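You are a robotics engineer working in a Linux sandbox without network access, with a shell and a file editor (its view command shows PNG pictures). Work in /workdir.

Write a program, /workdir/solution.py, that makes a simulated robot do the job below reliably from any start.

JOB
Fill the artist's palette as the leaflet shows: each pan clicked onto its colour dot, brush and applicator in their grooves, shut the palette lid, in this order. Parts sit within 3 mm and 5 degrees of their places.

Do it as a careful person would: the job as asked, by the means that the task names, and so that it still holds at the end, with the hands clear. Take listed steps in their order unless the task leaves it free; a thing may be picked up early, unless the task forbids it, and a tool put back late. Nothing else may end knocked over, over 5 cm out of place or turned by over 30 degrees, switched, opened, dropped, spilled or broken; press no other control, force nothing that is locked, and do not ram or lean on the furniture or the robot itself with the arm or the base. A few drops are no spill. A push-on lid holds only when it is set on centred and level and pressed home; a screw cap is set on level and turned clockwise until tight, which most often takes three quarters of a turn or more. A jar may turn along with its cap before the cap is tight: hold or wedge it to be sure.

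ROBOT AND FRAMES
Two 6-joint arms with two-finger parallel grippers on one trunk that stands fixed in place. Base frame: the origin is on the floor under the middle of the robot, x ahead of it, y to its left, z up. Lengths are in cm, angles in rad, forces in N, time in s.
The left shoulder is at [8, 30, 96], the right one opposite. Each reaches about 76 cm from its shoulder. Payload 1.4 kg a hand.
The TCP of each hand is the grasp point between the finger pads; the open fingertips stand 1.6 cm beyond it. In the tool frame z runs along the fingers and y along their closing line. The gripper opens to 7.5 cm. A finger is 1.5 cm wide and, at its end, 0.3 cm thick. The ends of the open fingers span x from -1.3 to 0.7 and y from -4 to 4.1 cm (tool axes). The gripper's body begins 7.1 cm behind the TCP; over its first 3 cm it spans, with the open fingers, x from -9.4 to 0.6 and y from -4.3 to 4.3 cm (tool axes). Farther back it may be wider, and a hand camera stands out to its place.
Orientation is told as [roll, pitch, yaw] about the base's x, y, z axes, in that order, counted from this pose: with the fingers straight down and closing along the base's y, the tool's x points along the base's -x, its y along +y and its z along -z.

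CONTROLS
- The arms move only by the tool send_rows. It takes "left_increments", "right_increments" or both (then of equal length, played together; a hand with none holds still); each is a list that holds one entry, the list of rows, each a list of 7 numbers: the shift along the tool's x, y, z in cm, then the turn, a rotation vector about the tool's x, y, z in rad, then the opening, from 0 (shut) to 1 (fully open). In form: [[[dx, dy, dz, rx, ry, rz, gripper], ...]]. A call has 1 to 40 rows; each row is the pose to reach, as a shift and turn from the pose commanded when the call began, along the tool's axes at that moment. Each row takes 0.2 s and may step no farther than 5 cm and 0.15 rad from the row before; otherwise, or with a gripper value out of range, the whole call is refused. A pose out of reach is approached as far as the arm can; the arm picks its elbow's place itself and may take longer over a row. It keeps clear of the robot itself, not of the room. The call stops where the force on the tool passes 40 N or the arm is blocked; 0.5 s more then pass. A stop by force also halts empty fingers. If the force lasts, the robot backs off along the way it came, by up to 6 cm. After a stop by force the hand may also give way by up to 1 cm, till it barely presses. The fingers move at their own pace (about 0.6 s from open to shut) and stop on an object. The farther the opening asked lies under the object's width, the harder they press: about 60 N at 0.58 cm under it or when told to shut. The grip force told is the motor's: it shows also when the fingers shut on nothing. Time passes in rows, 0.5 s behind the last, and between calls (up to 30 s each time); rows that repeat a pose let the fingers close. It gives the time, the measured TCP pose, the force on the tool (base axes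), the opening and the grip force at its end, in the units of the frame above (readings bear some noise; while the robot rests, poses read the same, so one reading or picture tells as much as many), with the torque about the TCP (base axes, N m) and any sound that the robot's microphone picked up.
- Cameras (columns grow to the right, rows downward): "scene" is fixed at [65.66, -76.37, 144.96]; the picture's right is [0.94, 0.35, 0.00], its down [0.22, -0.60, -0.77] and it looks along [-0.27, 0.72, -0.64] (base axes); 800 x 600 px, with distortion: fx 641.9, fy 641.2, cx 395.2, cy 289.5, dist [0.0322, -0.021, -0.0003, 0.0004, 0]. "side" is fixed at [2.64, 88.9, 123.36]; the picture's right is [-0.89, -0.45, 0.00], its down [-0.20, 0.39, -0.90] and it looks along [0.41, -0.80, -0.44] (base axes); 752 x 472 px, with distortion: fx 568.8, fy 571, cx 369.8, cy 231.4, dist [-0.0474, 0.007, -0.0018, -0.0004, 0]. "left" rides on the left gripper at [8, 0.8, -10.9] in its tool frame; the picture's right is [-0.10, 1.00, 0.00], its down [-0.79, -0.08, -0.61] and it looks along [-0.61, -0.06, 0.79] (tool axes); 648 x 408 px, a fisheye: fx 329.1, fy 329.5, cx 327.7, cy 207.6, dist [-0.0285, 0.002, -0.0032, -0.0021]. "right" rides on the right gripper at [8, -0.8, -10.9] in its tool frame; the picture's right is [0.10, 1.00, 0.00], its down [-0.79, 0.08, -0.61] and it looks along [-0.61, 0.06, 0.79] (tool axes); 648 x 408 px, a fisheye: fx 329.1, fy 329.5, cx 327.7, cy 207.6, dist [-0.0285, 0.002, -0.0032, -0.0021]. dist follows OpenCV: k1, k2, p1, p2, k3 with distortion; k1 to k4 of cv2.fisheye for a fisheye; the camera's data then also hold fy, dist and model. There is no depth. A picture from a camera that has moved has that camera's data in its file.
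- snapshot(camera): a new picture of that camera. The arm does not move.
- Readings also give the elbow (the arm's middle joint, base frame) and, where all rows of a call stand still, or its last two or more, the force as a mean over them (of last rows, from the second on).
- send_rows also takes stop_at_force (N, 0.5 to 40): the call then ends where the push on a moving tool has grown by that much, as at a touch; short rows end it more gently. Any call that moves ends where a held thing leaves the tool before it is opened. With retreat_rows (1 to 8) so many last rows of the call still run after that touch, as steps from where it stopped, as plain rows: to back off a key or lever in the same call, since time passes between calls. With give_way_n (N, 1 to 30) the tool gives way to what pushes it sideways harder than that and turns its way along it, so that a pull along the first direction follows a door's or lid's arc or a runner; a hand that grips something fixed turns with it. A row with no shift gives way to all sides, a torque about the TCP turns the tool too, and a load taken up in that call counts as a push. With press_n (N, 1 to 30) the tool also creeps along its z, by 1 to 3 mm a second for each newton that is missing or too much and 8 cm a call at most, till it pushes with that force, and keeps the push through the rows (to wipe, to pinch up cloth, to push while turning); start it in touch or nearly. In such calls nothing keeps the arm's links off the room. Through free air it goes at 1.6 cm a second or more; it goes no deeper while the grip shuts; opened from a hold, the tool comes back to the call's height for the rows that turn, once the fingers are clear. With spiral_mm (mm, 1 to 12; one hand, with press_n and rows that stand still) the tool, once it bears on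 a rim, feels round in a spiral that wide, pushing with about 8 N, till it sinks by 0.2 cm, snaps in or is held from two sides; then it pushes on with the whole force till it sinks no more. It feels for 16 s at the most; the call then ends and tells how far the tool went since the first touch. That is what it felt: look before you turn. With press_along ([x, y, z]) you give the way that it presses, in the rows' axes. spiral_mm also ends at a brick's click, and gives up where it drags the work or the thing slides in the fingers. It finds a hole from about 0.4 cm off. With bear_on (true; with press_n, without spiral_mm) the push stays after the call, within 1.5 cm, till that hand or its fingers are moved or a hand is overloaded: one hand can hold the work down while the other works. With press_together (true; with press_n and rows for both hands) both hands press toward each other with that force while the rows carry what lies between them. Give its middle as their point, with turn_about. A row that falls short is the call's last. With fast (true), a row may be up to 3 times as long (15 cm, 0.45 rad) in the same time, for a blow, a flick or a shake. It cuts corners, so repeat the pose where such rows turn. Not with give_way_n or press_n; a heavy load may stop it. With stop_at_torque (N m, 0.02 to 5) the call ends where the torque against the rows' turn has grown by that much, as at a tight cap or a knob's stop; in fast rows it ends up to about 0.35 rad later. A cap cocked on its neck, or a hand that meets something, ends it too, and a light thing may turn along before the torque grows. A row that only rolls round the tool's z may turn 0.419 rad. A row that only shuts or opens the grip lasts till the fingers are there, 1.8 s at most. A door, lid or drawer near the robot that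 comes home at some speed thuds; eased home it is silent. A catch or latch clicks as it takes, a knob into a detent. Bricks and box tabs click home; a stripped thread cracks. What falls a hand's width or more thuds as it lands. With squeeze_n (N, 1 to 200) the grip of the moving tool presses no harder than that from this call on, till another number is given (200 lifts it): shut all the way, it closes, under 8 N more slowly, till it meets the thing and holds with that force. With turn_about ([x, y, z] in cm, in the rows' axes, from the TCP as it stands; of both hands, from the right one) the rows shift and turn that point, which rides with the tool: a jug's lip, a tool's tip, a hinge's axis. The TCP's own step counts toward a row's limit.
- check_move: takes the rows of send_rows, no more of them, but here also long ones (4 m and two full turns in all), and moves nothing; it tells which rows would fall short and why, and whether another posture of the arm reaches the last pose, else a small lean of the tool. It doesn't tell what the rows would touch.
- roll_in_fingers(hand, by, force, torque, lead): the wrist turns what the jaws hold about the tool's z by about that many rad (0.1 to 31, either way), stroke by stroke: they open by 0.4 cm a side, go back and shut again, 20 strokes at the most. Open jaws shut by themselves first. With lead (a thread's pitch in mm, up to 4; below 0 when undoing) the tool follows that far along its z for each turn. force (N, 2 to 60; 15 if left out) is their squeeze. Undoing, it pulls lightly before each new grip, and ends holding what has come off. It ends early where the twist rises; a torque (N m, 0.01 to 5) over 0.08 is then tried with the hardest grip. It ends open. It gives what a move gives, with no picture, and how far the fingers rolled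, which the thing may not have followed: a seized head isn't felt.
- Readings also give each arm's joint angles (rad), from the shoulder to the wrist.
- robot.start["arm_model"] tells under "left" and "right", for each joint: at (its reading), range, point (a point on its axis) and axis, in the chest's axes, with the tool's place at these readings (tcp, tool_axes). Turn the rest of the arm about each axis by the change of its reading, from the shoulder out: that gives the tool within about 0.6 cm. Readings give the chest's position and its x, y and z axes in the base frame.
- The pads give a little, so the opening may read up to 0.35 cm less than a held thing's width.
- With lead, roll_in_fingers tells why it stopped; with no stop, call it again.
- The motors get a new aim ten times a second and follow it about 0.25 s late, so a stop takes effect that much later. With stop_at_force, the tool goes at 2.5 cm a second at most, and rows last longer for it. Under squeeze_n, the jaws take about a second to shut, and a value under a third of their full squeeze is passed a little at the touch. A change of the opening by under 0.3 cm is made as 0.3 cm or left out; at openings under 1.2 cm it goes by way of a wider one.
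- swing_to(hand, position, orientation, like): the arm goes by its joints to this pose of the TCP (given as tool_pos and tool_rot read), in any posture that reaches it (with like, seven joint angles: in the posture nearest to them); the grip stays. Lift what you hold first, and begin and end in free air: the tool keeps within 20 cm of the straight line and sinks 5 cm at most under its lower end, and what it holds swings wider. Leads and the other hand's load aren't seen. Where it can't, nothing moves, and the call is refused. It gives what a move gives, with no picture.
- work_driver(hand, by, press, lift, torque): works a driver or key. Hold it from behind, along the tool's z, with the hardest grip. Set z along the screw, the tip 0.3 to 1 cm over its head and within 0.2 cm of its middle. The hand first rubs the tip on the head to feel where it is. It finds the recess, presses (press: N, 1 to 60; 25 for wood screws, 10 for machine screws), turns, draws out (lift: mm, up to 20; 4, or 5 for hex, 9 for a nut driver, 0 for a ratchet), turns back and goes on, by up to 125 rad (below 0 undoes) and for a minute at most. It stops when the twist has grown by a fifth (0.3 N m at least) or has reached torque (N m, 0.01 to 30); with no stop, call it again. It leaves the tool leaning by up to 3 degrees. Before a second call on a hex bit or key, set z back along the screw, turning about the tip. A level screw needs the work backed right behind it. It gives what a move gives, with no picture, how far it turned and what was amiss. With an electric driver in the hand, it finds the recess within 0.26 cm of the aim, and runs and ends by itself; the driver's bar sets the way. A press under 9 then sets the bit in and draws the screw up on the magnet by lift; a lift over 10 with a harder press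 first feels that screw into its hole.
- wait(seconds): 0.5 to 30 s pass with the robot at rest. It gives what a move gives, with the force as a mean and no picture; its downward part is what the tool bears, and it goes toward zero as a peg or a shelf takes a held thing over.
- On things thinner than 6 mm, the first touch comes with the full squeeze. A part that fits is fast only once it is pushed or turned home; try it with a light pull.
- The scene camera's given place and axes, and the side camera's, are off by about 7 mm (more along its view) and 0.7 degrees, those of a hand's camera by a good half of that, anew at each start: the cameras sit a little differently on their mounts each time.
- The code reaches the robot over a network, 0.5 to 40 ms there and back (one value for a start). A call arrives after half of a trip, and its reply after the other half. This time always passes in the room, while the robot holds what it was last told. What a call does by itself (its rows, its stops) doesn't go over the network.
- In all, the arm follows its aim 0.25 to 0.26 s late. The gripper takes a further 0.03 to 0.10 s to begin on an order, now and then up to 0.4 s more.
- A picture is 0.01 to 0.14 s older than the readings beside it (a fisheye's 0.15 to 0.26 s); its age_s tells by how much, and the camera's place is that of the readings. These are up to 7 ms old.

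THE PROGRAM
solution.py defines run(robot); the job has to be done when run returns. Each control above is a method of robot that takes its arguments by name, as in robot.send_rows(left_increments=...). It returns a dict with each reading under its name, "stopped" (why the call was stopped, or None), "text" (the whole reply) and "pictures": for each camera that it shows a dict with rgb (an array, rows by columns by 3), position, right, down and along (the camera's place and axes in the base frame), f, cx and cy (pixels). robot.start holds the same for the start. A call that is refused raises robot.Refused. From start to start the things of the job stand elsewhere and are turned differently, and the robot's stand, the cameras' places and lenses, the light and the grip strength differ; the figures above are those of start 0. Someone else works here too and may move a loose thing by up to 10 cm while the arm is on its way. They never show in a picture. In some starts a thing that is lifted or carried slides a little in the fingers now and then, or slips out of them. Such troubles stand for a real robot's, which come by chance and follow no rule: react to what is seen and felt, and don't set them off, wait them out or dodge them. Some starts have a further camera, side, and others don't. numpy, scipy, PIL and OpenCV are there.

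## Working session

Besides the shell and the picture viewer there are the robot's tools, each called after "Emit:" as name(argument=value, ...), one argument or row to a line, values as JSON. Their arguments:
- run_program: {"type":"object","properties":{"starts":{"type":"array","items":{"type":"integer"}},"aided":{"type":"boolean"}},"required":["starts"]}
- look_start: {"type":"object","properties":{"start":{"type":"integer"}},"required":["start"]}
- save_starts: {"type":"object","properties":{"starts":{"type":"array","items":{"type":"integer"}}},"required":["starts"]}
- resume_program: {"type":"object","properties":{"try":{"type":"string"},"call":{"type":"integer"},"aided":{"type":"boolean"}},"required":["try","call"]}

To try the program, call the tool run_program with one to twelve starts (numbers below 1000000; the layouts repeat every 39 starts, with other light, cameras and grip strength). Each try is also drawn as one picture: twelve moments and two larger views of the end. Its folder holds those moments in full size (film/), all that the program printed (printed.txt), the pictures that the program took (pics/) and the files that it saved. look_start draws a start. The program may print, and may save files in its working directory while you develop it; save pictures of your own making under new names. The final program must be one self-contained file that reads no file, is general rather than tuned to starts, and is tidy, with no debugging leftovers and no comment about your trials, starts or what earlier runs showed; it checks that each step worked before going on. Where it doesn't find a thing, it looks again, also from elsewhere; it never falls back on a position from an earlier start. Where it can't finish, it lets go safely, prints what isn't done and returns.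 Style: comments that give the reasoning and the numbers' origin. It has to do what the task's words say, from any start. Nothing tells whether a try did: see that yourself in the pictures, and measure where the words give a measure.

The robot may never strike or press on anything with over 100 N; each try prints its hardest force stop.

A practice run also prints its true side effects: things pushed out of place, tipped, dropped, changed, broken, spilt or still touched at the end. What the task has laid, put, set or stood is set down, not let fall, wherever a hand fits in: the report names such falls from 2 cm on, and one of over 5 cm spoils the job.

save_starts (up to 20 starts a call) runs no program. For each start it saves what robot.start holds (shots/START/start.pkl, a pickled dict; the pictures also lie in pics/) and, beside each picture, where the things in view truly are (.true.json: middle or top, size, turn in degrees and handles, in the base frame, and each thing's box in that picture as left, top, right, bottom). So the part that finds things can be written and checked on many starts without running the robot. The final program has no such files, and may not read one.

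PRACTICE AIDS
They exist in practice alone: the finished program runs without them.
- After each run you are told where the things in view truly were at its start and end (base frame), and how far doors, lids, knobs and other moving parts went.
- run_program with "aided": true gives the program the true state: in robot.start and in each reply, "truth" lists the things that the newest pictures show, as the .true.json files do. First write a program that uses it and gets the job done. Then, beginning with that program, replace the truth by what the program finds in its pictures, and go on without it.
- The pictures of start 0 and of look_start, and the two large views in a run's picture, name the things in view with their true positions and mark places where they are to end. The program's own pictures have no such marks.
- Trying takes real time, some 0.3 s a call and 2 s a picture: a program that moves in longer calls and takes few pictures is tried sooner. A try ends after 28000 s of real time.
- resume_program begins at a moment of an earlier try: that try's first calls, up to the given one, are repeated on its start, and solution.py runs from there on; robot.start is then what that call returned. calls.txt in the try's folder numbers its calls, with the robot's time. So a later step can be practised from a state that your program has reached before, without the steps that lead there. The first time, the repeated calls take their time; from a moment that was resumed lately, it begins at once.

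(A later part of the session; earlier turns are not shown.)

```bash
cd /workdir; cat w/src/c_detect.py
```

```text
def colour_cast(view):
    """A camera's colour cast, from the white between the palette's wells."""
    pixels = view.project(np.array([(x, y, 0) for x in (-6.3, -2.1, 2.1) for y in (-2.1, -6.3, -10.5, -15.0)]))
    colours = view.colours(pixels)[view.shows(pixels)]
    colours = colours[colours.max(1) < 250] if (colours.max(1) < 250).any() else colours    # glare clips
    cast = np.median(colours, 0) / WHITE if len(colours) else np.ones(3)
    return cast / cast.mean()


def tones(ratios):
    """Log brightness, red over green and green over blue: shade changes only the first."""
    logs = np.log(np.maximum(ratios, 0) + 0.08)
    return np.stack([logs.mean(-1), logs[..., 0] - logs[..., 1], logs[..., 1] - logs[..., 2]], -1)


def mismatch(tone, part, brightness_spread):
    """How many standard deviations a tone lies from a part's own.

    Glare and the lid's pane wash a colour out by a third or so, but keep its hue.
    """
    own = tones(part.colour)
    strength = np.linalg.norm(own[1:])
    kept = np.clip(1 + (tone - own)[..., 1:] @ own[1:] / (strength ** 2 + 0.01), 0.6, 1.15)
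    hue = np.linalg.norm(tone[..., 1:] - kept[..., None] * own[1:], axis=-1) / (0.025 + 0.04 * strength)
    return np.sqrt(hue ** 2 + ((1 - kept) / 0.2) ** 2 + ((tone[..., 0] - own[0]) / brightness_spread) ** 2)


def fit_part(view, part, place, cast, spread, reaches):
    """Refine a part's place on its face's edge; spread is for its x, y, z and yaw.

    Gives the place and the share of the whole outline that was found on it.
    """
    points, normals = face_outline(part, place, view.position)
    shown = view.shows(view.project(put(points, place)))
    if shown.sum() < 8:
        return place, 0.0
    contrasts = np.tile(face_contrast(part, cast), (shown.sum(), 1))
    x, _, _, good = fit_edges(view, lambda x: (view, put(points[shown], place + x)),
                              lambda x: (normals[shown] @ rot(2, place[3] + x[3]).T, contrasts),
                              np.array(spread), reaches)
    return place + x, good.sum() / len(points)


@dataclass
class Sighting:
    kind: Kind
    place: np.ndarray
    tone: np.ndarray
    quality: float                      # about the pixels per cm that it was seen with


def sharpness(view, points):
    """Pixels per cm on the table at these points, in the foreshortened direction."""
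    rays = view.position - points
    return view.picture["f"] * rays[..., 2] / np.sum(rays * rays, -1)


def ground_tone(view, part, place, cast, on_palette):
    """The tone of a part's face against the ground round it, and that ground's own tone."""
    inner = put(part.kind.face.outline(0.4, -0.45 * part.kind.face.width + 0.1)[0], place, part.kind.height)
    inner = np.concatenate([inner, put(part.kind.face.outline(0.4, -0.25 * part.kind.face.width)[0],
                                       place, part.kind.height)])
    ring = view.project(put(part.kind.body.outline(0.5, 1.4)[0], place))
    ground = view.colours(ring)[view.shows(ring)]
    if len(ground) < 6:
        return None, None
    # The darker half of the ring holds the part's own side and shadow.
    ground = np.median(ground[ground.sum(1) >= np.median(ground.sum(1))], 0) / (WHITE if on_palette else 1)
    face = np.median(view.colours(view.project(inner)), 0)
    return tones(face / ground), tones(ground / cast / np.mean(ground / cast))


def brush_direction(view, place):
    """Of a black bar's two directions, the brush's place in that with the gold ferrule ahead."""
    for half_turns in (0, 1):
        handle = put(np.array([BRUSH.face.shift, 0, 0]), place)
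        turned = np.r_[handle, place[3] + half_turns * np.pi]
        turned[:3] = put(np.array([-BRUSH.face.shift, 0, 0]), turned)
        spots = np.array([(FERRULE + dx, dy, 0.8) for dx in (-0.6, -0.2, 0.2, 0.6) for dy in (-0.3, 0, 0.3)])
        colours = view.colours(view.project(put(spots, turned)))
        if np.mean((colours[:, 0] + 5 > colours[:, 1]) & (colours[:, 1] > 1.25 * colours[:, 2] + 5)) > 0.3:
            return turned
    return None


def find_parts(view, parts, cast, area=TABLE, on_palette=False):
    """Everything in a view that has the shape, and roughly the colour, of one of these parts."""
    step, floor = 0.2, ON_PALETTE_Z if on_palette else TABLE_Z
    points = grid(np.add(area, [-3, 3, -3, 3]), floor + 1.0, step)
    pixels = view.project(points)
    # Under 25 degrees or 3 pixels a cm a pan's face is too thin a sliver to tell.
    usable = view.shows(pixels) & (unit(view.position - points)[..., 2] > 0.33) & (sharpness(view, points) > 2.5)
    usable &= within(area, points) & within(TABLE, points) & (within(FIXTURE, points, 0.3) == on_palette)
    if usable.sum() < 200:
        return []
    image = cv2.GaussianBlur(view.colours(pixels) / cast, (0, 0), 0.8)
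    grey = np.median(image[usable]) / (WHITE.mean() if on_palette else 1)
    tone = tones(image / grey).astype(np.float32)
    features = tone * np.float32([0.5, 1, 1])
    found = []
    # Larger shapes first, since a disc also fits into a blusher's end.
    for kind in (BRUSH, BLUSHER, APPLICATOR, EYE_SHADOW):
        own = [part for part in parts if part.kind is kind]
        if not own:
            continue
        seeds = usable & (np.min([mismatch(tone, part, 0.25) for part in own], 0) < 3.5)
        cells = np.argwhere(seeds[::2, ::2]) * 2
        cells = cells[::1 + len(cells) // 4000]
        if not len(cells):
            continue
        face = Shape(kind.face.length, kind.face.width, kind.face.round)
        inner = np.concatenate([face.outline(0.7, -0.35)[0], np.zeros((1, 3))])
        outer = face.outline(0.7, 0.45 if kind.pan else 0.8)[0]
        yaws = np.zeros(1) if face.round else np.arange(0, np.pi, np.pi / (36 if kind is BRUSH else 18))
        scores = []
        for yaw in yaws:
            inside, outside = (sample(features, (cells[:, None] + (p @ rot(2, yaw).T)[:, :2] / step)[..., ::-1])
                               for p in (inner, outer))
            middle = inside.mean(1, keepdims=True)
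            # Even inside, and different on most of the way round.
            scores.append(np.percentile(np.linalg.norm(outside - middle, axis=-1), 25, axis=1)
                          - 1.5 * np.linalg.norm(inside - middle, axis=-1).mean(1))
        scores, best_yaws = np.max(scores, 0), yaws[np.argmax(scores, 0)]
        centres = points[cells[:, 0], cells[:, 1]]
        for other in found:
            scores[distance_to(other.kind.body, other.place, centres) < 0.2] = 0
        for _ in range(len(own) + 6):
            i = scores.argmax()
            if scores[i] < 0.03:
                break
            place = np.array([*centres[i, :2], floor, best_yaws[i]])
            scores[distance_to(face, place, centres) < 0.5] = 0
            place[:3] = put(np.array([-kind.face.shift, 0, 0]), place)
            sighting = confirm(view, own, place, tone[tuple(cells[i])], cast, on_palette)
            if sighting:
                found.append(sighting)

    def is_side(sighting):
        """Seen from low down, a pan's grey side looks like a dark pan in front of it."""
        ray = sighting.place[:3] + sighting.kind.height * UP - view.position
        lower = view.position + ray * (1 - 0.6 / ray[2])
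        return any(distance_to(other.kind.body, other.place, lower) < 0.2 for other in found if other is not sighting)

    return [sighting for sighting in found if not is_side(sighting)]


def face_share(view, part, place):
    """The share of a face's edge with the face's own colour just inside, and another just outside."""
    points, normals = face_outline(part, place, view.position)
    inside, outside = (view.project(put(points + d * normals, place)) for d in (-0.35, 0.35))
    shown = view.shows(inside) & view.shows(outside)
    if shown.sum() < 8:
        return 0.0
    inside, outside = (tones(view.colours(p)[shown] / 150) for p in (inside, outside))
    # A stick's top and sides are lit differently, so brightness says less there.
    weights = [0.6 if part.kind.pan else 0.3, 1, 1]
    inside, outside = (np.linalg.norm((t - np.median(inside, 0)) * weights, axis=1) for t in (inside, outside))
    return np.sum((inside < 0.6 * np.median(outside)) & (outside > 0.45 * np.median(outside))) / len(points)


def confirm(view, parts, place, tone, cast, on_palette):
    """Test a hunch about a part: its outline must be there, and plain ground round it."""
    part = min(parts, key=lambda p: mismatch(tone, p, 0.25))
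    if part.kind is BRUSH:
        place = brush_direction(view, place)
        if place is None:
            return None
    quality = sharpness(view, place[:3])
    wide = max(2.0, 0.04 * view.picture["f"] * 12 / np.linalg.norm(view.position - place[:3]))
    place, _ = fit_part(view, part, place, cast, (0.5, 0.5, 0.03, 0.2), (wide, wide, 2, 2))
    share = face_share(view, part, place)
    tone, ground = ground_tone(view, part, place, cast, on_palette)
    if share < 0.6 or tone is None or np.linalg.norm(ground[1:]) > 0.1:
        return None
    if min(mismatch(tone, p, 0.12) for p in parts) > 3.3:
        return None
    return Sighting(part.kind, place, tone, quality * share)


def name_sightings(sightings, parts):
    """Give each part the sighting that matches its colour, no two the same. Gives {part: sighting}."""
    kept = []
    for sighting in sorted(sightings, key=lambda s: -s.quality):
        if all(distance_to(k.kind.body, k.place, sighting.place) > 0.3 for k in kept):
            kept.append(sighting)
    refused = 4.5
    costs = np.full((len(parts), len(kept) + len(parts)), refused ** 2)
    for i, part in enumerate(parts):
        for j, sighting in enumerate(kept):
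            match = mismatch(sighting.tone, part, 0.12) ** 2 + 8 / sighting.quality
            costs[i, j] = match if sighting.kind is part.kind else 1e3
    return {parts[i]: kept[j] for i, j in zip(*linear_sum_assignment(costs)) if costs[i, j] < refused ** 2}
```

```bash
cd /workdir; cat w/src/d_arm.py
```

```text
# ------------------------------------------------------------------------ arms

# A pose is x, y, z of the point between the fingertips, then yaw, tilt and roll.
# With yaw along the arm's heading, tilt leans the fingers outward, which lengthens
# the reach; the closing line stays level as long as roll is zero.
TIP = np.array([0.0, 0.0, 1.6])
POSE_WEIGHTS = np.array([1, 1, 1, 25, 25, 25])     # about how far a rad moves the wrist
FULL_OPENING = 7.5
# The joints stick by up to half a degree. Those that a descent does not turn are
# swung this far before each stop, so that they always stick on the same side.
SWING = np.array([0.016, 0, 0, 0, 0.016, 0.016])
STIFFNESS = np.array([8000, 7500, 7500, 1200, 1200, 1000])     # N cm per rad, from pushes on the table


def pose_axes(poses):
    return rot(2, poses[..., 3]) @ rot(1, -poses[..., 4]) @ FINGERS_DOWN @ rot(2, poses[..., 5])


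def raised(pose, height):
    return pose + np.multiply.outer(height, [0, 0, 1, 0, 0, 0])


def span(a, b):
    return np.linalg.norm((b - a) * POSE_WEIGHTS, axis=-1)


def line(a, b, step):
    """Poses from a (left out) to b, at most step apart."""
    return np.linspace(a, b, 1 + max(1, int(np.ceil(span(a, b) / step - 1e-6))))[1:]


def weight_moments(q):
    """The moments (N m) of the arm's own weight about joints 2 to 5, for rough link masses."""
    a, b, c = link_pitches(q)
    hand = rot(1, c) @ rot(0, q[..., 4]) @ rot(2, q[..., 5]) @ (np.array([-4, 0, -11]) - WRIST)
    wrist = 1.15 * WRIST_LINK * np.sin(c) + 0.75 * hand[..., 0]
    elbow = wrist + 2.11 * FOREARM * np.sin(b)
    return 0.0981 * np.stack([elbow + 3.25 * UPPER_ARM * np.sin(a), elbow, wrist, -0.75 * hand[..., 1] * np.cos(c)], -1)


class Calibration:
    """Where an arm's hand and camera truly are for given joint readings."""

    # The unknowns and their spread: joint offsets, the base's shift and lean,
    # the camera's shift and turn on its mount, and the sag per N m of joints 2 to 5.
    SPREAD = np.r_[[0.05] * 6, 2, 2, 2, 0.008, 0.02, [0.4] * 3, [0.007] * 3, 0.001, 0.002, 0.005, 0.01]
    USUAL_SAG = np.array([0.0007, 0, 0.01, 0.021])

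    def __init__(self, side, origin):
        self.base = BASES[side] - origin
        sign = 1 if side == "left" else -1          # the mount is as the robot's description gives it
        along = unit(np.array([-0.609, -0.06 * sign, 0.791]))
        right = unit(np.cross(along, [1, 0.098 * sign, 0]))
        self.nominal = np.array([8.01, 0.8 * sign, -10.97]), np.stack([right, np.cross(along, right), along], 1)
        self.x = np.zeros(len(self.SPREAD))
        self.fixes = []                 # joint readings, camera place and axes, weights
        self.tips = None                # a picture, and the open fingertips' pixels in it

    def sag(self, q):
        return np.insert(weight_moments(q) * (self.USUAL_SAG + self.x[17:]), [0, 4], 0, axis=-1)

    def stand(self):
        return self.base + self.x[6:9], turn_matrix(np.r_[self.x[9:11], 0])

    def mount(self):
        """The camera's place and axes in tool axes."""
        return self.nominal[0] + self.x[11:14], turn_matrix(self.x[14:17]) @ self.nominal[1]

    def tool(self, q):
        base, lean = self.stand()
        tcp, axes = forward(q + self.x[:6] + self.sag(q + self.x[:6]))
        return base + tcp @ lean.T, lean @ axes

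    def camera(self, q):
        (tcp, axes), (place, turn) = self.tool(q), self.mount()
        return tcp + axes @ place, axes @ turn

    def joints(self, poses):
        """The joint readings at which the hand truly has these poses."""
        base, lean = self.stand()
        axes = pose_axes(poses)
        q = inverse((poses[..., :3] - axes @ TIP - base) @ lean, lean.T @ axes)
        return q - self.sag(q) - self.x[:6]

    def add(self, q, view, covariance):
        """Take in where a picture of the palette put the camera, and fit all anew."""
        # Play in the gears leaves 0.3 mm and 0.001 rad that no model explains.
        covariance = covariance + np.diag(np.repeat([0.03, 0.001], 3) ** 2)
        self.fixes.append((q, view.position, view.axes, np.linalg.inv(np.linalg.cholesky(covariance))))
        self.fit()

    def fit(self):
        q, positions, axes, weights = (np.array(a) for a in zip(*self.fixes))

        def misses(scaled):
            self.x = scaled * self.SPREAD
            position, turn = self.camera(q)
            errors = np.c_[positions - position, turn_vector(axes @ turn.transpose(0, 2, 1))]
            tips = []
            if self.tips:
                tips = View(self.tips[0], *self.mount()).project(fingertips(FULL_OPENING)) - self.tips[1]
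            return np.r_[np.einsum("nij,nj->ni", weights, errors).ravel(), np.ravel(tips), scaled]

        self.x = least_squares(misses, self.x / self.SPREAD, loss="soft_l1", f_scale=2, x_scale="jac").x * self.SPREAD


class Arm:
    """Moves one arm to true poses, and keeps track of what it was last told."""

    def __init__(self, robot, side):
        self.robot, self.side = robot, side
        self.model = None               # set once the palette is found
        self.pose = None                # the pose last aimed at
        self.opening = FULL_OPENING
        self.load = np.zeros((0, 3))    # the corners of what it holds, in tool axes
        self.lag = np.zeros(6)          # how far the joints stop short after a slow descent
        self.heard = []
        self.cast = np.ones(3)          # its camera's colour cast
        self.read(robot.start)
        self.command = forward(self.q)

    def read(self, reply):
        axes = Rotation.from_euler("xyz", reply[self.side + "_tool_rot"]).as_matrix() @ FINGERS_DOWN
        self.q = inverse(reply[self.side + "_tool_pos"] - BASES[self.side], axes)
        self.gap = reply[self.side + "_opening"]
        self.heard.append(str(reply.get("heard", "")))
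        dev_reply(self, reply)  #dev

    def actual(self):
        """The pose last aimed at, with the position and yaw that the joints have truly reached."""
        tcp, axes = self.model.tool(self.q)
        turned = turn_vector(axes @ pose_axes(self.pose).T)[2]
        return np.r_[tcp + axes @ TIP, self.pose[3] + turned, self.pose[4:]]

    def swing(self, tcp, axes):
        """Go to a reading given outright, which also makes the command known exactly."""
        angles = Rotation.from_matrix(axes @ FINGERS_DOWN).as_euler("xyz")
        self.read(self.robot.swing_to(hand=self.side, position=(tcp + BASES[self.side]).tolist(),
                                      orientation=angles.tolist()))
        self.command = tcp, axes

    def send(self, joints, **options):
        """Play rows of joint angles. A stop leaves the hand where the robot has put it."""
        path = np.concatenate([inverse(*self.command)[None], joints])
        tcp, axes = forward(path)
        # Split what is longer than a row may be: 5 cm and 0.15 rad, less a reserve.
        sizes = np.maximum(np.linalg.norm(np.diff(tcp, axis=0), axis=1) / 4,
                           np.linalg.norm(turn_vector(axes[:-1].transpose(0, 2, 1) @ axes[1:]), axis=1) / 0.125)
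        joints = np.concatenate([np.linspace(a, b, 2 + int(size))[1:] for a, b, size in zip(path, path[1:], sizes)])
        # Twenty rows turn by less than pi, so the rows' rotation vectors stay continuous.
        for chunk in np.array_split(joints, 1 + (len(joints) - 1) // 20):
            (tcp, axes), (last_tcp, last_axes) = forward(chunk), self.command
            rows = np.c_[(tcp - last_tcp) @ last_axes, turn_vector(last_axes.T @ axes),
                         np.full(len(chunk), min(1, self.opening / FULL_OPENING))]
            reply = self.robot.send_rows(**{self.side + "_increments": [rows.tolist()]}, **options)
            self.read(reply)
            self.command = tcp[-1], axes[-1]
            if reply["stopped"]:
                self.command = forward(self.q)
                raise Stopped(f"the {self.side} arm was stopped: {reply['stopped']}")

    def move(self, poses, **options):
        self.send(self.model.joints(np.array(poses)) + self.lag, **options)
        self.pose = poses[-1]

    def grip(self, opening, squeeze=25):
        """Open or shut; a row that does nothing else lasts till the fingers are there."""
        self.opening = opening
        self.send(inverse(*self.command)[None], squeeze_n=squeeze)

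    def settle(self, pose, way=(), rise=1.2, tolerance=np.inf, lever=0.0):
        """Come down slowly on a pose, after these poses, and hop till it is met within tolerance.

        Friction stops the joints some millimetres short, but by the same amount
        each time if they arrive in the same way, so the shortfall is added on.
        An error in yaw counts as it shows at this lever from the fingertips.
        """
        aim = self.model.joints(pose)
        for _ in range(5):
            steps = int(np.ceil(rise / 0.25))
            descent = self.model.joints(raised(pose, rise * np.r_[[1] * 5, np.linspace(1, 0, steps + 1)[1:], 0, 0]))
            descent[:5] -= np.outer([0.5, 1, 1, 0.6, 0.25], SWING)
            before = list(way) if len(way) else line(self.pose, raised(pose, rise), 1.5)
            self.send(np.r_[self.model.joints(np.array(before)), descent] + self.lag)
            self.pose, way = pose, ()
            shortfall = np.clip(aim - self.q, -0.015, 0.015)
            self.lag = np.clip(self.lag + shortfall, -0.03, 0.03)
            dev(f"  settle err {(self.actual() - pose)[:4] * [1, 1, 1, 57.3]} lag {np.degrees(self.lag)}", 2)  #dev
            if np.linalg.norm((self.actual() - pose)[:4] * [1, 1, 0.6, lever]) < tolerance:
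                break

    def push(self, force):
        """Press with the fingertips and ease off again: soft joints turn by torque over stiffness."""
        rest = inverse(*self.command)

        def tips(q):
            tcp, axes = forward(q)
            return tcp + axes @ TIP

        levers = (tips(rest + 1e-4 * np.eye(6)) - tips(rest)) / 1e-4
        yield_by = levers @ force / STIFFNESS
        steps = int(np.ceil(np.linalg.norm(force) / 3))
        self.send(rest + np.outer(np.r_[np.linspace(0, 1, steps + 1)[1:], 1, 1, np.linspace(1, 0, steps // 2 + 2)],
                                  yield_by))

    def view(self, picture, q, gap):
        """A picture of this arm's camera, placed by the calibration, with the hand masked."""
        in_hand = View(picture, *self.model.mount())
        # Until the fingertips are located, the mount's error shifts them by some 15 pixels.
        for piece in [*finger_pieces(gap), RAIL]:
            in_hand.hide(piece, 5 if self.model.tips else 16)
        return View(picture, *self.model.camera(q), in_hand.hidden)

    def look(self):
        picture = self.robot.snapshot(camera=self.side)["pictures"][self.side]
        dev_picture(self, picture)  #dev
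        # A held part's face shows right up to the pads, so the mask keeps back from them.
        return self.view(picture, self.q, self.gap + (0.9 if len(self.load) else 0))
```

```bash
cd /workdir; cat w/src/e_plan.py
```

```text
# -------------------------------------------------------------------- planning

TRAVEL_Z = 2.5      # fingertips over the palette; what slips out from there falls under 3.5 cm
TIP_HEIGHT = 0.5    # over a part's underside, so that it enters its well while still held
TILTS = np.radians(np.arange(-21, 52, 3))


def hand_spheres(opening):
    """Middles (tool axes) and radii of spheres that cover the hand, with a margin."""
    spheres = []
    for z in (1.6, 0.9, 0.0, -1.2, -2.9, -4.0, -5.0):
        slant, thick = (np.interp(-z, -FINGER[:, 0], FINGER[:, i]) for i in (1, 2))
        radius = min(0.6, 0.08 + 0.2 * (1.6 - z))
        for x, y in ((slant, 0.3), ((slant + 0.65) / 2, thick / 2), (0.65, thick)):
            spheres += [(x, side * (opening / 2 + y), z, radius) for side in (-1, 1)]
    spheres += [(x, y, -7.7, 1.8) for x in (-8.4, -5.8, -3.0, -0.4) for y in (-3.7, -1.2, 1.2, 3.7)]    # rail
    spheres += [(-4.4, 0, z, 3.7) for z in (-11.5, -14.0, -16.6)]                                      # motors
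    spheres += [(1.5, 0, -12.0, 2.4), (5.0, 0, -12.0, 2.4), (8.8, -0.8, -12.0, 2.3), (8.8, 0.8, -12.0, 2.3)]
    return np.array(spheres)[:, :3], np.array(spheres)[:, 3]


def box(low, high, origin=0.0, axes=np.eye(3)):
    """A box between two corners, which are given in these axes from this origin."""
    low, high = np.array(low, float), np.array(high, float)
    return origin + axes @ (low + high) / 2, axes, (high - low) / 2


def box_distance(points, middle, axes, half):
    d = np.abs((points - middle) @ axes) - half
    return np.linalg.norm(np.maximum(d, 0), axis=-1) + np.minimum(d.max(-1), 0)


def lid_box(angle):
    return box((-LID_LENGTH, PLATE[2], 0), (0, PLATE[3], LID_THICKNESS), np.array([HINGE_X, 0, 0.1]), rot(1, angle))


def leaflet_box(foot, edge):
    """The leaflet, from the x of its foot and the y of its right edge; it may stand turned by 3 degrees."""
    return box((-0.3, 0, 0), (12, 44, 31), np.array([foot, edge, TABLE_Z]), rot(2, 0.04) @ rot(1, LEAFLET_LEAN))


def hidden_by(obstacle, eye, points):
    middle, axes, half = obstacle
    start, rays = (eye - middle) @ axes, (points - eye) @ axes + 1e-9
    ends = np.stack([(-half - start) / rays, (half - start) / rays])
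    return ends.min(0).max(-1) < np.minimum(ends.max(0).min(-1), 1)


class Room:
    """What the arms must keep clear of, and ways round it."""

    def __init__(self, origin, parts):
        self.parts = parts
        self.lid = LID_OPEN
        self.random = np.random.default_rng(0)
        self.leaflet = leaflet_box(12, -10)             # room for it to spare, until it is located
        self.boxes = [box((FIXTURE[0], FIXTURE[2], -9), (FIXTURE[1], FIXTURE[3], 0)),
                      box((-40, TABLE[3], -9), (50, 90, 12)),               # things on the next table
                      box((-30, -44, 0), (16, 44, 87), -origin)]            # the beam that carries the arms
        self.boxes += [box((-5, -5, -10), (6, 5, 7), base - origin) for base in BASES.values()]

    def clearance(self, arm, poses, opening, skip=None, lid=None):
        """How far the arm stays from everything at each pose; -9 where it can't take the pose."""
        q = arm.model.joints(poses)
        reached = np.all((q > JOINT_LOW + 0.02) & (q < JOINT_HIGH - 0.04), -1)
        result = np.full(reached.shape, -9.0)
        if not reached.any():
            return result
        q, poses = q[reached] + arm.model.x[:6], poses[reached]
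        middles, radii = hand_spheres(opening)
        middles = np.concatenate([middles, arm.load, [WRIST]]) - TIP
        points = poses[:, None, :3] + middles @ pose_axes(poses).transpose(0, 2, 1)
        # The wrist link and the forearm's front half, back from the wrist.
        _, forearm, link = (np.stack([np.sin(p) * np.cos(q[:, 0]), np.sin(p) * np.sin(q[:, 0]), np.cos(p)], -1)
                            for p in link_pitches(q))
        links = [points[:, -1] - a * link - b * forearm for a, b in ((3.7, 0), (7.4, 0), (7.4, 4), (7.4, 8), (7.4, 12))]
        points = np.concatenate([points[:, :-1], np.stack(links, 1)], 1)
        radii = np.r_[radii, np.zeros(len(arm.load)), [4.0] * len(links)]
        distance = points[..., 2] - TABLE_Z
        for obstacle in self.boxes + [self.leaflet, lid_box(self.lid if lid is None else lid)]:
            distance = np.minimum(distance, box_distance(points, *obstacle))
        low = points[..., 2] - radii < 3
        for part in self.parts:
            if part.place is not None and part is not skip:
                beside = distance_to(part.kind.body, part.place, points[low])
                over = points[low][:, 2] - part.place[2] - part.kind.height
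                gap = np.hypot(np.maximum(beside, 0), np.maximum(over, 0)) + np.minimum(np.maximum(beside, over), 0)
                distance[low] = np.minimum(distance[low], gap)
        result[reached] = (distance - radii).min(-1)
        return result

    def facing(self, arm, poses):
        """The same poses, with yaw counted within half a turn of the arm's heading."""
        offset = poses[..., :2] - arm.model.stand()[0][:2]
        heading = np.arctan2(offset[..., 1], offset[..., 0])
        poses = np.array(poses)
        poses[..., 3] = heading + poses[..., 5] + wrap(poses[..., 3] - poses[..., 5] - heading)
        return poses

    def way(self, arm, goal, margin=0.9):
        """Rows of poses from the arm's pose to a goal: straight, else by two random trees that meet."""
        ends = np.array([arm.pose, goal])
        end_room = np.maximum(self.clearance(arm, ends, arm.opening), -1) - 0.15

        def room(poses):
            return self.clearance(arm, poses, arm.opening)

        def free(a, b):
            poses = line(a, b, 1.2)
            needed = np.minimum(margin, np.min(end_room + 0.1 * span(poses[:, None], ends), 1))
            return np.all(room(poses) >= needed)

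        path = list(ends) if free(*ends) else self.grow_trees(arm, ends, free)
        rows = []
        while len(path) > 1:
            ahead = next(i for i in range(len(path) - 1, 0, -1) if i == 1 or free(path[0], path[i]))
            # The arm trails its command by a row and more, so it goes slowly where it is tight
            # and pauses at corners.
            poses = line(path[0], path[ahead], 0.5)
            progress = np.cumsum(0.5 / np.clip(1.2 + room(poses), 1.2, 3.0))
            rows += [*poses[np.flatnonzero(np.diff(np.ceil(progress)))], poses[-1], poses[-1]]
            path = path[ahead:]
        return rows

    def grow_trees(self, arm, ends, free):
        trees = [[[end]] for end in ends]               # each node is the path from the root to it
        low, high = ends.min(0), ends.max(0)
        for count in range(3000):
            # Stay close at first, and low with a load.
            wider = np.array([1, 1, 0.05 if len(arm.load) else 0.6, 0.06, 0.02, 0]) * min(25, 5 + count / 20)
            wider[2] += max(0, count - 600) / 100
            target = self.random.uniform(low - wider * [1, 1, 0, 1, 1, 1], high + wider)
            for index in (count % 2, 1 - count % 2):
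                node = min(trees[index], key=lambda path: span(path[-1], target))
                if index == count % 2:
                    target = line(node[-1], target, 12)[0]
                if not free(node[-1], target):
                    break
                trees[index].append(node + [target])
            else:
                return trees[0][-1] + trees[1][-1][-2::-1]
        raise Setback(f"the {arm.side} arm has no free way")

    def grips(self, arm, part, place):
        """Poses that hold a part at a place, and their costs, by tilt and by turn against the part."""
        kind = part.kind
        count = 24 if kind.body.round else 4 if kind.pan else 2
        turns = np.arange(count) * 2 * np.pi / count
        poses = self.facing(arm, grip_pose(kind, place, turns, TILTS[:, None]))
        costs = np.full(poses.shape[:2], np.inf)
        at_home = place is part.home
        for width in set(grip_width(kind, turns)):
            these = grip_width(kind, turns) == width
            lifts = np.array([0, 1.2, TRAVEL_Z - place[2] - TIP_HEIGHT])[:, None, None]
            # In its well a part is let go with the fingertips just over the plate.
            lifts[0] = 0.1 * at_home
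            room = self.clearance(arm, raised(poses[:, these], lifts), width + (0.9 if at_home else 1.6), part)
            costs[:, these] = np.where(room.min(0) > 0, 0.6 / (0.5 + room[1:].min(0).clip(0, 1)), np.inf)
        # Tilt lowers the camera, whose flatter view then tells less about where things are.
        costs += (TILTS[:, None] / (0.35 if at_home else 0.7)) ** 2 + 0.15 * arm.model.joints(poses)[..., 5] ** 2
        if kind.body.round:
            best = np.arange(len(TILTS))[:, None], costs.argmin(1)[:, None]
            return poses[best], costs[best]
        return poses, costs

    def spots(self, part):
        """Free places on the table to set a part down, those near the palette first."""
        points = grid(np.add(TABLE, [5, -20, 5, -5]), TABLE_Z, 5.0).reshape(-1, 3)
        free = ~within(FIXTURE, points, part.kind.body.length / 2 + 2.5)
        for other in self.parts:
            if other.place is not None and other is not part:
                free &= distance_to(other.kind.body, other.place, points) > part.kind.body.length / 2 + 3
        points = sorted(points[free], key=lambda p: np.linalg.norm(p - [-10, -10, 0]))[:30]
        yaws = [0] if part.kind.body.round else np.arange(8) * np.pi / 4
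        return [np.r_[point, yaw] for point in points for yaw in yaws]

    def next_leg(self, arms, part):
        """The best next move toward a part's well: arm, pick pose, place, and the pose there.

        A part is set down with the tilt and turn that it was taken with. Where that
        does not suit its well, it goes to a spot from which it can be taken anew.
        """
        def best(starts, place):
            options = []
            for arm, (picks, pick_costs) in starts.items():
                poses, costs = homes[arm] if place is part.home else tables[arm]
                index = np.unravel_index(np.argmin(pick_costs + costs), costs.shape)
                options.append(((pick_costs + costs)[index], arm, picks[index], place, poses[index]))
            return min(options, key=lambda option: option[0])

        here, homes = ({arm: self.grips(arm, part, place) for arm in arms} for place in (part.place, part.home))
        cost, *leg = best(here, part.home)
        if within(FIXTURE, part.place):
            cost = np.inf               # it may lie askew there, so it is first laid flat on the table
        # A second leg is worth it only if it makes the work at the well clearly easier.
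        detour = 1.5
        least = detour + 1 + sum(min(costs.min() for _, costs in t.values()) for t in (here, homes))
        for spot in self.spots(part):
            if cost <= least + 1:
                break
            tables = {arm: self.grips(arm, part, spot) for arm in arms}
            first, *first_leg = best(here, spot)
            if first + best(tables, part.home)[0] + detour < cost:
                cost, leg = first + best(tables, part.home)[0] + detour, first_leg
        return leg if np.isfinite(cost) else None


def grip_width(kind, turn):
    return np.where(np.abs(np.sin(turn)) > 0.7, kind.body.length, kind.body.width)


def grip_pose(kind, place, turn, tilt):
    """The pose that holds a part near its centre of weight, with the lowest corner at TIP_HEIGHT."""
    yaw, tilt = np.broadcast_arrays(place[3] + turn, tilt)
    centre = put(np.array([-1.0 if kind is BRUSH else 0, 0, 0]), place)
    # Tilted, the fingertip's edge bears only near its lower corner.
    ahead = np.clip(tilt, -0.3, 0.3) * np.cos(tilt)
    z = centre[2] + TIP_HEIGHT + TIP_CORNER * np.abs(np.sin(tilt))
    return np.stack([centre[0] + ahead * np.cos(yaw), centre[1] + ahead * np.sin(yaw), z, yaw, tilt, 0 * z], -1)
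```

```bash
cd /workdir; cat w/src/f_job.py w/src/z_run.py
```

```text
# --------------------------------------------------------------------- the job

# The palette may stand anywhere on the table before the robot; this is the middle of the search.
SEARCH_MIDDLE, SEARCH_REACH = np.array([45.0, 15.0, 75.4]), 22
CALIBRATION_VIEWS = 10
HOVER = 0.3         # of a held part's underside over the palette while it is lined up


class Job:
    def __init__(self, robot):
        self.robot = robot
        self.parts = [Part(*entry) for entry in LEAFLET]
        self.arms = [Arm(robot, side) for side in BASES]
        self.room = None
        self.working = None             # the arm that is out of its parking place
        self.lost_at = None             # where the hand was at the last setback
        self.shut = False

    # ---- getting ready

    def prepare(self):
        for arm in self.arms:
            tcp, axes = arm.command
            arm.send(inverse(np.r_[tcp[:2], 7.0], axes)[None])      # as high as the hands start, over everything
            arm.swing(*self.parking(arm))
        origin = self.find_palette()
        dev(f"origin {origin}")  #dev
        self.room = Room(origin, self.parts)
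        for arm in self.arms:
            arm.model = Calibration(arm.side, origin)
            arm.pose = self.parking_pose(arm)
        views = [view for arm in self.arms for view in self.calibrate(arm)]
        leaflet = locate_leaflet([view for _, view in views], self.parts)
        if leaflet:
            self.room.leaflet = leaflet_box(*leaflet)
        self.search(self.parts, views)

    @staticmethod
    def parking(arm):
        """High up and turned outward, clear of the other arm and of the scene camera's view."""
        heading = rot(2, 0.85 if arm.side == "left" else -0.85)
        return heading @ [24.0, 0, 4.0], heading @ FINGERS_DOWN

    def parking_pose(self, arm):
        tcp, axes = self.parking(arm)
        return np.r_[arm.model.base + tcp + axes @ TIP, np.arctan2(tcp[1], tcp[0]), 0, 0]

    def use(self, arm):
        """Park the arm that was at work, if it is not this one."""
        if self.working not in (None, arm):
            self.working.move(self.room.way(self.working, self.parking_pose(self.working)))
        self.working = arm

    def find_palette(self):
        """The palette's origin in the base frame, to a centimetre or two."""
        def pictures():
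            fixed = [name for name in ("scene", "side") if name in self.robot.start["pictures"]]
            for name in fixed:
                yield self.robot.start["pictures"][name]
                yield self.robot.snapshot(camera=name)["pictures"][name]
            for arm, inward in zip(self.arms, (-1, 1)):
                for heading in (0.3, 0.8):
                    arm.swing(rot(2, inward * heading) @ [20, 0, 6.0], rot(2, inward * heading) @ FINGERS_DOWN)
                    picture = self.robot.snapshot(camera=arm.side)["pictures"][arm.side]
                    arm.swing(*self.parking(arm))
                    yield picture

        for picture in pictures():
            axes = Rotation.from_matrix(np.stack([picture[k] for k in ("right", "down", "along")], 1)).as_matrix()
            view = View(picture, picture["position"] - SEARCH_MIDDLE, axes)
            view, score = search_palette(view, self.parts, SEARCH_REACH, [0], [0])
            dev(f"palette score {score:.2f}")  #dev
            if score > 0.55:
                return picture["position"] - view.position
        raise Setback("no camera shows the palette")

    def lookouts(self, arm, targets, margin):
        """Random free poses, and how sharply the hand's camera would show the targets from each."""
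        radius, heading, z, turn, tilt = self.room.random.uniform(
            [18, -1.5, 4, -1.6, -0.35], [60, 1.5, 20, 1.6, 0.7], (4000, 5)).T
        base = arm.model.stand()[0]
        poses = np.stack([base[0] + radius * np.cos(heading), base[1] + radius * np.sin(heading), z,
                          heading + turn, tilt, 0 * z], -1)
        poses = poses[within(TABLE, poses, 3)]
        poses = poses[self.room.clearance(arm, poses, FULL_OPENING) > margin]
        blank = arm.view(self.robot.start["pictures"][arm.side], arm.q, FULL_OPENING)
        views = (View(blank.picture, *arm.model.camera(q), blank.hidden) for q in arm.model.joints(poses))
        return poses, np.array([self.sharpness(view, targets) for view in views])

    def sharpness(self, view, points):
        """Pixels per cm with which a view shows points; the lid's frame and pane halve their worth."""
        shown = view.shows(view.project(points)) & (unit(view.position - points)[:, 2] > 0.4)
        shown &= ~hidden_by(self.room.leaflet, view.position, points)
        return shown * sharpness(view, points) / (1 + hidden_by(lid_box(self.room.lid), view.position, points))

    def look_from(self, arm, pose, margin=0.9):
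        self.use(arm)
        arm.opening = FULL_OPENING
        arm.settle(pose, self.room.way(arm, raised(pose, 1.2), margin))
        return arm.look()

    def sight_palette(self, arm, view, spread=(0.15, 0.003), reaches=(4, 3, 2, 2)):
        """The view as the palette's edges correct it, and its fix; a wider search if they aren't in place."""
        fixed, step, covariance, share = fit_palette(view, self.parts, arm.cast, np.array(spread), reaches)
        if share < 0.65:
            dev(f"  share {share:.2f}, searching")  #dev
            found, _ = search_palette(view, self.parts, 5, (-1.5, 0, 1.5), np.radians([-6, -3, 0, 3, 6]))
            found = fit_palette(found, self.parts, arm.cast, np.array([1, 0.06]), (10, 8, 5, 3, 2))[0]
            fixed, step, covariance, share = fit_palette(found, self.parts, arm.cast, np.array([1, 0.06]), (3, 2, 2))
            view = found
        dev(f"  palette share {share:.2f}", 2)  #dev
        return (fixed, (view.moved(step), covariance)) if share >= 0.65 else (None, None)

    def calibrate(self, arm):
        """Look at the palette in very different postures. Gives the views, for the search for parts."""
        wells = np.array([part.home[:3] for part in self.parts])
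        poses, sharp = self.lookouts(arm, wells, 2.5)
        worth = np.minimum(sharp, 9).mean(1)
        poses = poses[worth > 0.6 * np.sort(worth)[-20]]
        postures = arm.model.joints(poses) * [2, 1.5, 1.5, 1, 1, 0.6]
        novelty = np.full(len(poses), 9.0)
        taken = []
        while len(arm.model.fixes) < CALIBRATION_VIEWS:
            if len(taken) >= 2.5 * CALIBRATION_VIEWS:
                raise Setback(f"the {arm.side} camera does not show the palette clearly")
            # The first moves may be off by 4 cm, so they keep that far from everything.
            margin = max(1.5, 5.0 - 1.2 * len(arm.model.fixes))
            room = self.room.clearance(arm, poses, FULL_OPENING)
            best = np.argmax(np.where(room > margin, novelty, 0) + 0.01 * room - 0.3 * np.abs(poses[:, 4]) * (not taken))
            novelty = np.minimum(novelty, np.linalg.norm(postures - postures[best], axis=1))
            view = self.look_from(arm, poses[best], margin)
            taken.append((view.picture, arm.q, arm.gap))
            _, fix = self.sight_palette(arm, view, (0.5, 0.03), (8, 5, 3, 2, 2))
            if fix:
                dev(f"  cal {arm.side} {poses[best]} off {fix[0].position - view.position} {np.degrees(turn_vector(fix[0].axes @ view.axes.T))}")  #dev
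                arm.model.add(arm.q, *fix)
        tips = locate_fingertips([View(picture, *arm.model.mount()) for picture, _, _ in taken], FULL_OPENING)
        if tips is None:
            raise Setback(f"the {arm.side} camera does not show the fingertips")
        arm.model.tips = taken[0][0], tips
        arm.model.fit()
        dev_model(arm)  #dev
        views = [arm.view(*shot) for shot in taken]
        arm.cast = np.median([colour_cast(view) for view in views], 0)
        return [(arm, view) for view in views]

    # ---- finding parts

    def sightings(self, arm, view, wanted, area=TABLE, on_palette=False):
        """What a view shows of these parts, leaving out the leaflet's drawings and what is already placed."""
        found = find_parts(view, wanted, arm.cast, area)
        if on_palette:
            found += find_parts(view, wanted, arm.cast, area, on_palette=True)
        return [s for s in found if not hidden_by(self.room.leaflet, view.position, s.place[:3] + UP)
                and all(distance_to(p.kind.body, p.home, s.place) > 0 for p in self.parts if p.done)]

    def search(self, wanted, views=(), near=None):
        """Find these parts: in the given views, then from wherever most of the unseen table shows."""
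        cells = grid(np.add(TABLE, [2, -9, 2, -2]), TABLE_Z + 1, 3.0).reshape(-1, 3)
        unseen = np.ones(len(cells))
        if near is not None:
            unseen = 0.05 + np.exp(-np.sum((cells - near[:3]) ** 2, 1) / (2 * 7.0 ** 2))
        loose = [part for part in self.parts if not part.done]
        views, found, options = list(views), [], None

        def chance(sharp):
            return np.clip((sharp - 2.5) / 5, 0, 0.8)

        for _ in range(14):
            for arm, view in views:
                found += self.sightings(arm, view, loose, on_palette=near is not None)
                unseen *= 1 - chance(self.sharpness(view, cells))
            named = name_sightings(found, loose)
            for part, sighting in named.items():
                if part in wanted or sighting.quality > 4:
                    part.place = sighting.place
            missing = [part for part in wanted if part not in named or named[part].quality < 3.5]
            dev(f"search: missing {[p.name for p in missing]} unseen {unseen.sum():.0f}")  #dev
            if not missing:
                break
            options = options or {arm: self.lookouts(arm, cells, 1.5) for arm in self.arms}
            gains = {arm: chance(sharp) @ unseen * (1.2 if arm is self.working else 1)
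                     for arm, (_, sharp) in options.items()}
            arm = max(gains, key=lambda a: gains[a].max())
            views = [(arm, self.look_from(arm, options[arm][0][gains[arm].argmax()]))]
        dev_parts(self)  #dev

    def spot(self, arm, part):
        """Look for a part under the hand. Gives how far it lies from where it was thought to be."""
        view = arm.look()
        loose = [other for other in self.parts if not other.done]
        x, y = part.place[:2]
        found = self.sightings(arm, view, loose, (x - 12, x + 12, y - 12, y + 12), within(FIXTURE, part.place, 12))
        named = name_sightings(found, loose)
        before, part.place = part.place, None
        for other, sighting in named.items():
            if other is part or sighting.quality > 6:
                other.place = sighting.place
        if part.place is None:
            # The fingers may hide too much of it for a search, but not for a check of its outline.
            place, _ = fit_part(view, part, before, arm.cast, (0.4, 0.4, 0.03, 0.08), (10, 6, 3, 2))
            tone, _ = ground_tone(view, part, place, arm.cast, within(FIXTURE, place))
            dev(f"  spot fallback share {face_share(view, part, place):.2f} tone {tone}")  #dev
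            if face_share(view, part, place) < 0.45 or tone is None or mismatch(tone, part, 0.15) > 4:
                self.search([part], [(arm, view)], before)
                return np.inf
            part.place = place
        period = 2 * np.pi if part.kind is BRUSH else np.pi
        part.place[3] = before[3] + (0 if part.kind.body.round else wrap(part.place[3] - before[3], period))
        dev(f"  spot {part.name} {part.place} moved {part.place - before} {dev_truth(part, part.place)}")  #dev
        return np.linalg.norm((part.place - before) * [1, 1, 0, 5])

    # ---- moving parts

    def fill(self, part):
        """Bring one part into its well, starting over from where it lies after each setback."""
        for _ in range(14):
            if part.place is None:
                self.search([part], near=self.lost_at)
            if part.place is None:
                raise Setback(f"the {part.name} is nowhere to be seen")
            leg = self.room.next_leg(self.arms, part)
            if leg is None:
                raise Setback(f"the {part.name} is out of reach")
            try:
                self.carry(part, *leg)
            except Setback as setback:
                print(f"{part.name}: {setback}")
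                dev(f"SETBACK {part.name}: {setback}")  #dev
                self.recover()
            if part.done:
                return
        raise Setback(f"the {part.name} could not be placed")

    def recover(self):
        """Set down whatever is still held, right where the hand is, and lift the hand clear."""
        arm = self.working
        arm.pose = arm.actual()
        self.lost_at = arm.pose
        if len(arm.load) and arm.gap > 0.5:
            corners = arm.pose[:3] + (arm.load - TIP) @ pose_axes(arm.pose).T
            floor = 0 if within(FIXTURE, corners).any() else TABLE_Z
            arm.move(line(arm.pose, raised(arm.pose, min(0, floor - corners[:, 2].min())), 0.4))
        self.release(arm, min(FULL_OPENING, arm.gap + 1))
        arm.swing(*arm.command)

    def carry(self, part, arm, pick, place, drop):
        """Take a part with the pose pick and set it down at a place with the pose drop."""
        kind, turn = part.kind, pick[3] - part.place[3]
        width = float(grip_width(kind, turn))
        dev(f"{part.name}: {arm.side} pick {pick} to {place} drop {drop} t={arm.clock:.0f}")  #dev
        self.use(arm)
        from_palette = within(FIXTURE, part.place)
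        arm.opening = width + 1.6
        above = raised(pick, TRAVEL_Z - pick[2])
        arm.settle(raised(above, -1.2), self.room.way(arm, above))
        if self.spot(arm, part) > 1.0:
            return
        pick = self.room.facing(arm, grip_pose(kind, part.place, turn, pick[4]))
        arm.settle(pick, rise=1.6, tolerance=0.1, lever=2)
        arm.grip(0)
        self.check_grip(arm, width)
        # The pads centre the part and square it to their faces; along them it stays where it lay.
        miss = (arm.actual() - pick)[:3] @ rot(2, pick[3]) * [1, 0, 1]
        dev(f"  gripped gap {arm.gap} miss {miss}")  #dev
        corners = put(kind.body.outline(1.5)[0], part.place)
        arm.load = (corners - pick[:3]) @ pose_axes(pick) + TIP
        part.place = None
        drop = drop + np.r_[rot(2, drop[3]) @ miss, 0, 0, 0]
        arm.move(line(pick, raised(pick, TRAVEL_Z + 0.4 - pick[2]), 0.8))
        way = self.room.way(arm, raised(drop, TRAVEL_Z - drop[2]))
        if place is part.home:
            self.insert(arm, part, drop, way, width)
        else:
            arm.settle(raised(drop, 0.4), way, rise=TRAVEL_Z - drop[2] - 0.4)
            self.check_grip(arm, width)
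            arm.move(line(arm.pose, raised(drop, -0.4 if from_palette else -0.15), 0.2))
            self.release(arm, width + 1.6)
            part.place = place.copy()

    def check_grip(self, arm, width):
        # The pads give by up to 0.35 cm.
        if not width - 0.45 < arm.gap < width + 0.25:
            raise Setback(f"the fingers are {arm.gap:.1f} cm apart, not {width:.1f}")

    def release(self, arm, opening):
        arm.grip(opening)
        arm.load = np.zeros((0, 3))
        arm.move(line(arm.pose, raised(arm.pose, max(0.5, TRAVEL_Z + 0.5 - arm.pose[2])), 0.6))

    def insert(self, arm, part, seat, way, width):
        """Line a held part up with its well in pictures that show both, then lower it in."""
        kind, lever = part.kind, part.kind.body.length / 2 * (not part.kind.body.round)
        lift = WELL_DEPTH + HOVER
        pose = raised(seat, lift)
        # The part's middle and yaw, from the fingertips and in the hand's level axes.
        held = np.r_[(part.home[:3] - seat[:3]) @ rot(2, seat[3]), part.home[3] - seat[3]]
        arm.settle(pose, way, rise=TRAVEL_Z - pose[2], tolerance=0.3)
        for attempt in range(5):
            self.check_grip(arm, width)
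            now = arm.actual()
            expected = np.r_[now[:3] + rot(2, now[3]) @ held[:3], now[3] + held[3]]
            view = arm.look()
            place, share = fit_part(view, part, expected, arm.cast, (0.3, 0.3, 0.06, 0.03), (10, 6, 3, 2, 2))
            if share < 0.3:
                place = expected
            held = np.r_[(place[:3] - now[:3]) @ rot(2, now[3]), place[3] - now[3]]
            view.hide(np.concatenate([put(kind.body.outline(0.8)[0], place, z) for z in (0, kind.height)]))
            # Where a picture fails, the calibration alone is good to about a millimetre.
            fixed = self.sight_palette(arm, view)[0] or view
            turn = fixed.axes @ view.axes.T
            seen = np.r_[fixed.position + turn @ (place[:3] - view.position), place[3] + turn_vector(turn)[2]]
            error = (part.home + [0, 0, lift, 0] - seen) * [1, 1, 1, lever > 0]
            dev(f"  align {attempt} err {error * [1, 1, 1, 57.3]} share {share:.2f} inhand {np.r_[(place - expected)[:3] @ rot(2, now[3]), 57.3 * (place - expected)[3]]} model {seen - place} {dev_truth(part, seen)}")  #dev
            dev_held(arm, part, expected, place, seen)  #dev
            if np.linalg.norm(error * [1, 1, 0, lever]) < 0.06:
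                break
            pose = np.r_[place[:3] + error[:3] + rot(2, error[3]) @ (now[:3] - place[:3]), now[3] + error[3], now[4:]]
            arm.settle(pose, tolerance=0.045, lever=lever)
        drop = lift - error[2]
        arm.move([*line(arm.pose, raised(arm.pose, -drop - 0.1), 0.2), raised(arm.pose, -drop - 0.1)])
        dev(f"  lowered by {(arm.actual() - now)[:3]} of {drop:.2f} heard {arm.heard[-1]} F {arm.force}")  #dev
        self.release(arm, width + 0.9)
        part.place = part.home + [0, 0, 0.1, 0]
        self.press_home(arm, part, seat)

    def press_home(self, arm, part, seat):
        """See that a part lies in its well, then press it down with the shut fingertips."""
        kind = part.kind
        view = arm.look()
        rims = View(view.picture, view.position, view.axes, view.hidden.copy())
        rims.hide(np.concatenate([put(kind.body.outline(0.8, 0.3)[0], part.home, z) for z in (0.5, kind.height + 0.3)]))
        fixed, _ = self.sight_palette(arm, rims)
        if fixed is None:
            raise Setback("the picture does not show the palette")
        fixed.hidden = view.hidden
        part.place, _ = fit_part(fixed, part, part.place, arm.cast, (0.3, 0.3, 0.02, 0.03), (8, 5, 3, 2))
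        error = (part.place - part.home) * [1, 1, 0, kind.body.length / 2 * (not kind.body.round)]
        dev(f"  released: err {error} share {face_share(fixed, part, part.place):.2f} {dev_truth(part, part.place)}")  #dev
        if np.linalg.norm(error) > 0.3:
            part.place[2] = ON_PALETTE_Z
            raise Setback(f"it lies {np.linalg.norm(error):.1f} cm off its well")
        arm.opening = 0
        arm.settle(raised(seat, kind.height - TIP_HEIGHT + 0.4), rise=1.2)
        arm.move(line(arm.pose, raised(arm.pose, -0.45), 0.2))
        before = arm.actual()  #dev
        for force in (16, 23, 30):
            arm.heard = []
            arm.push(-force * UP)
            dev(f"  push {force} heard {arm.heard} at {before[:3] - part.home[:3]} moved {(arm.actual() - before)[:3]}")  #dev
            if not kind.pan or "snap" in "".join(arm.heard):
                part.done, part.place = True, part.home
                break
        arm.move(line(arm.pose, raised(arm.pose, TRAVEL_Z + 0.5 - arm.pose[2]), 0.8))
        if not part.done:
            part.place[2] = ON_PALETTE_Z
            raise Setback("it did not click")


def run(robot):
    job = Job(robot)
    try:
        job.prepare()
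        for part in job.parts:
            job.fill(part)
    except Setback as setback:
        print("Stopped:", setback)
    except Exception:  #dev
        dev(traceback.format_exc())  #dev
    finally:  #dev
        dev_save(job)  #dev
    job.use(None)
```

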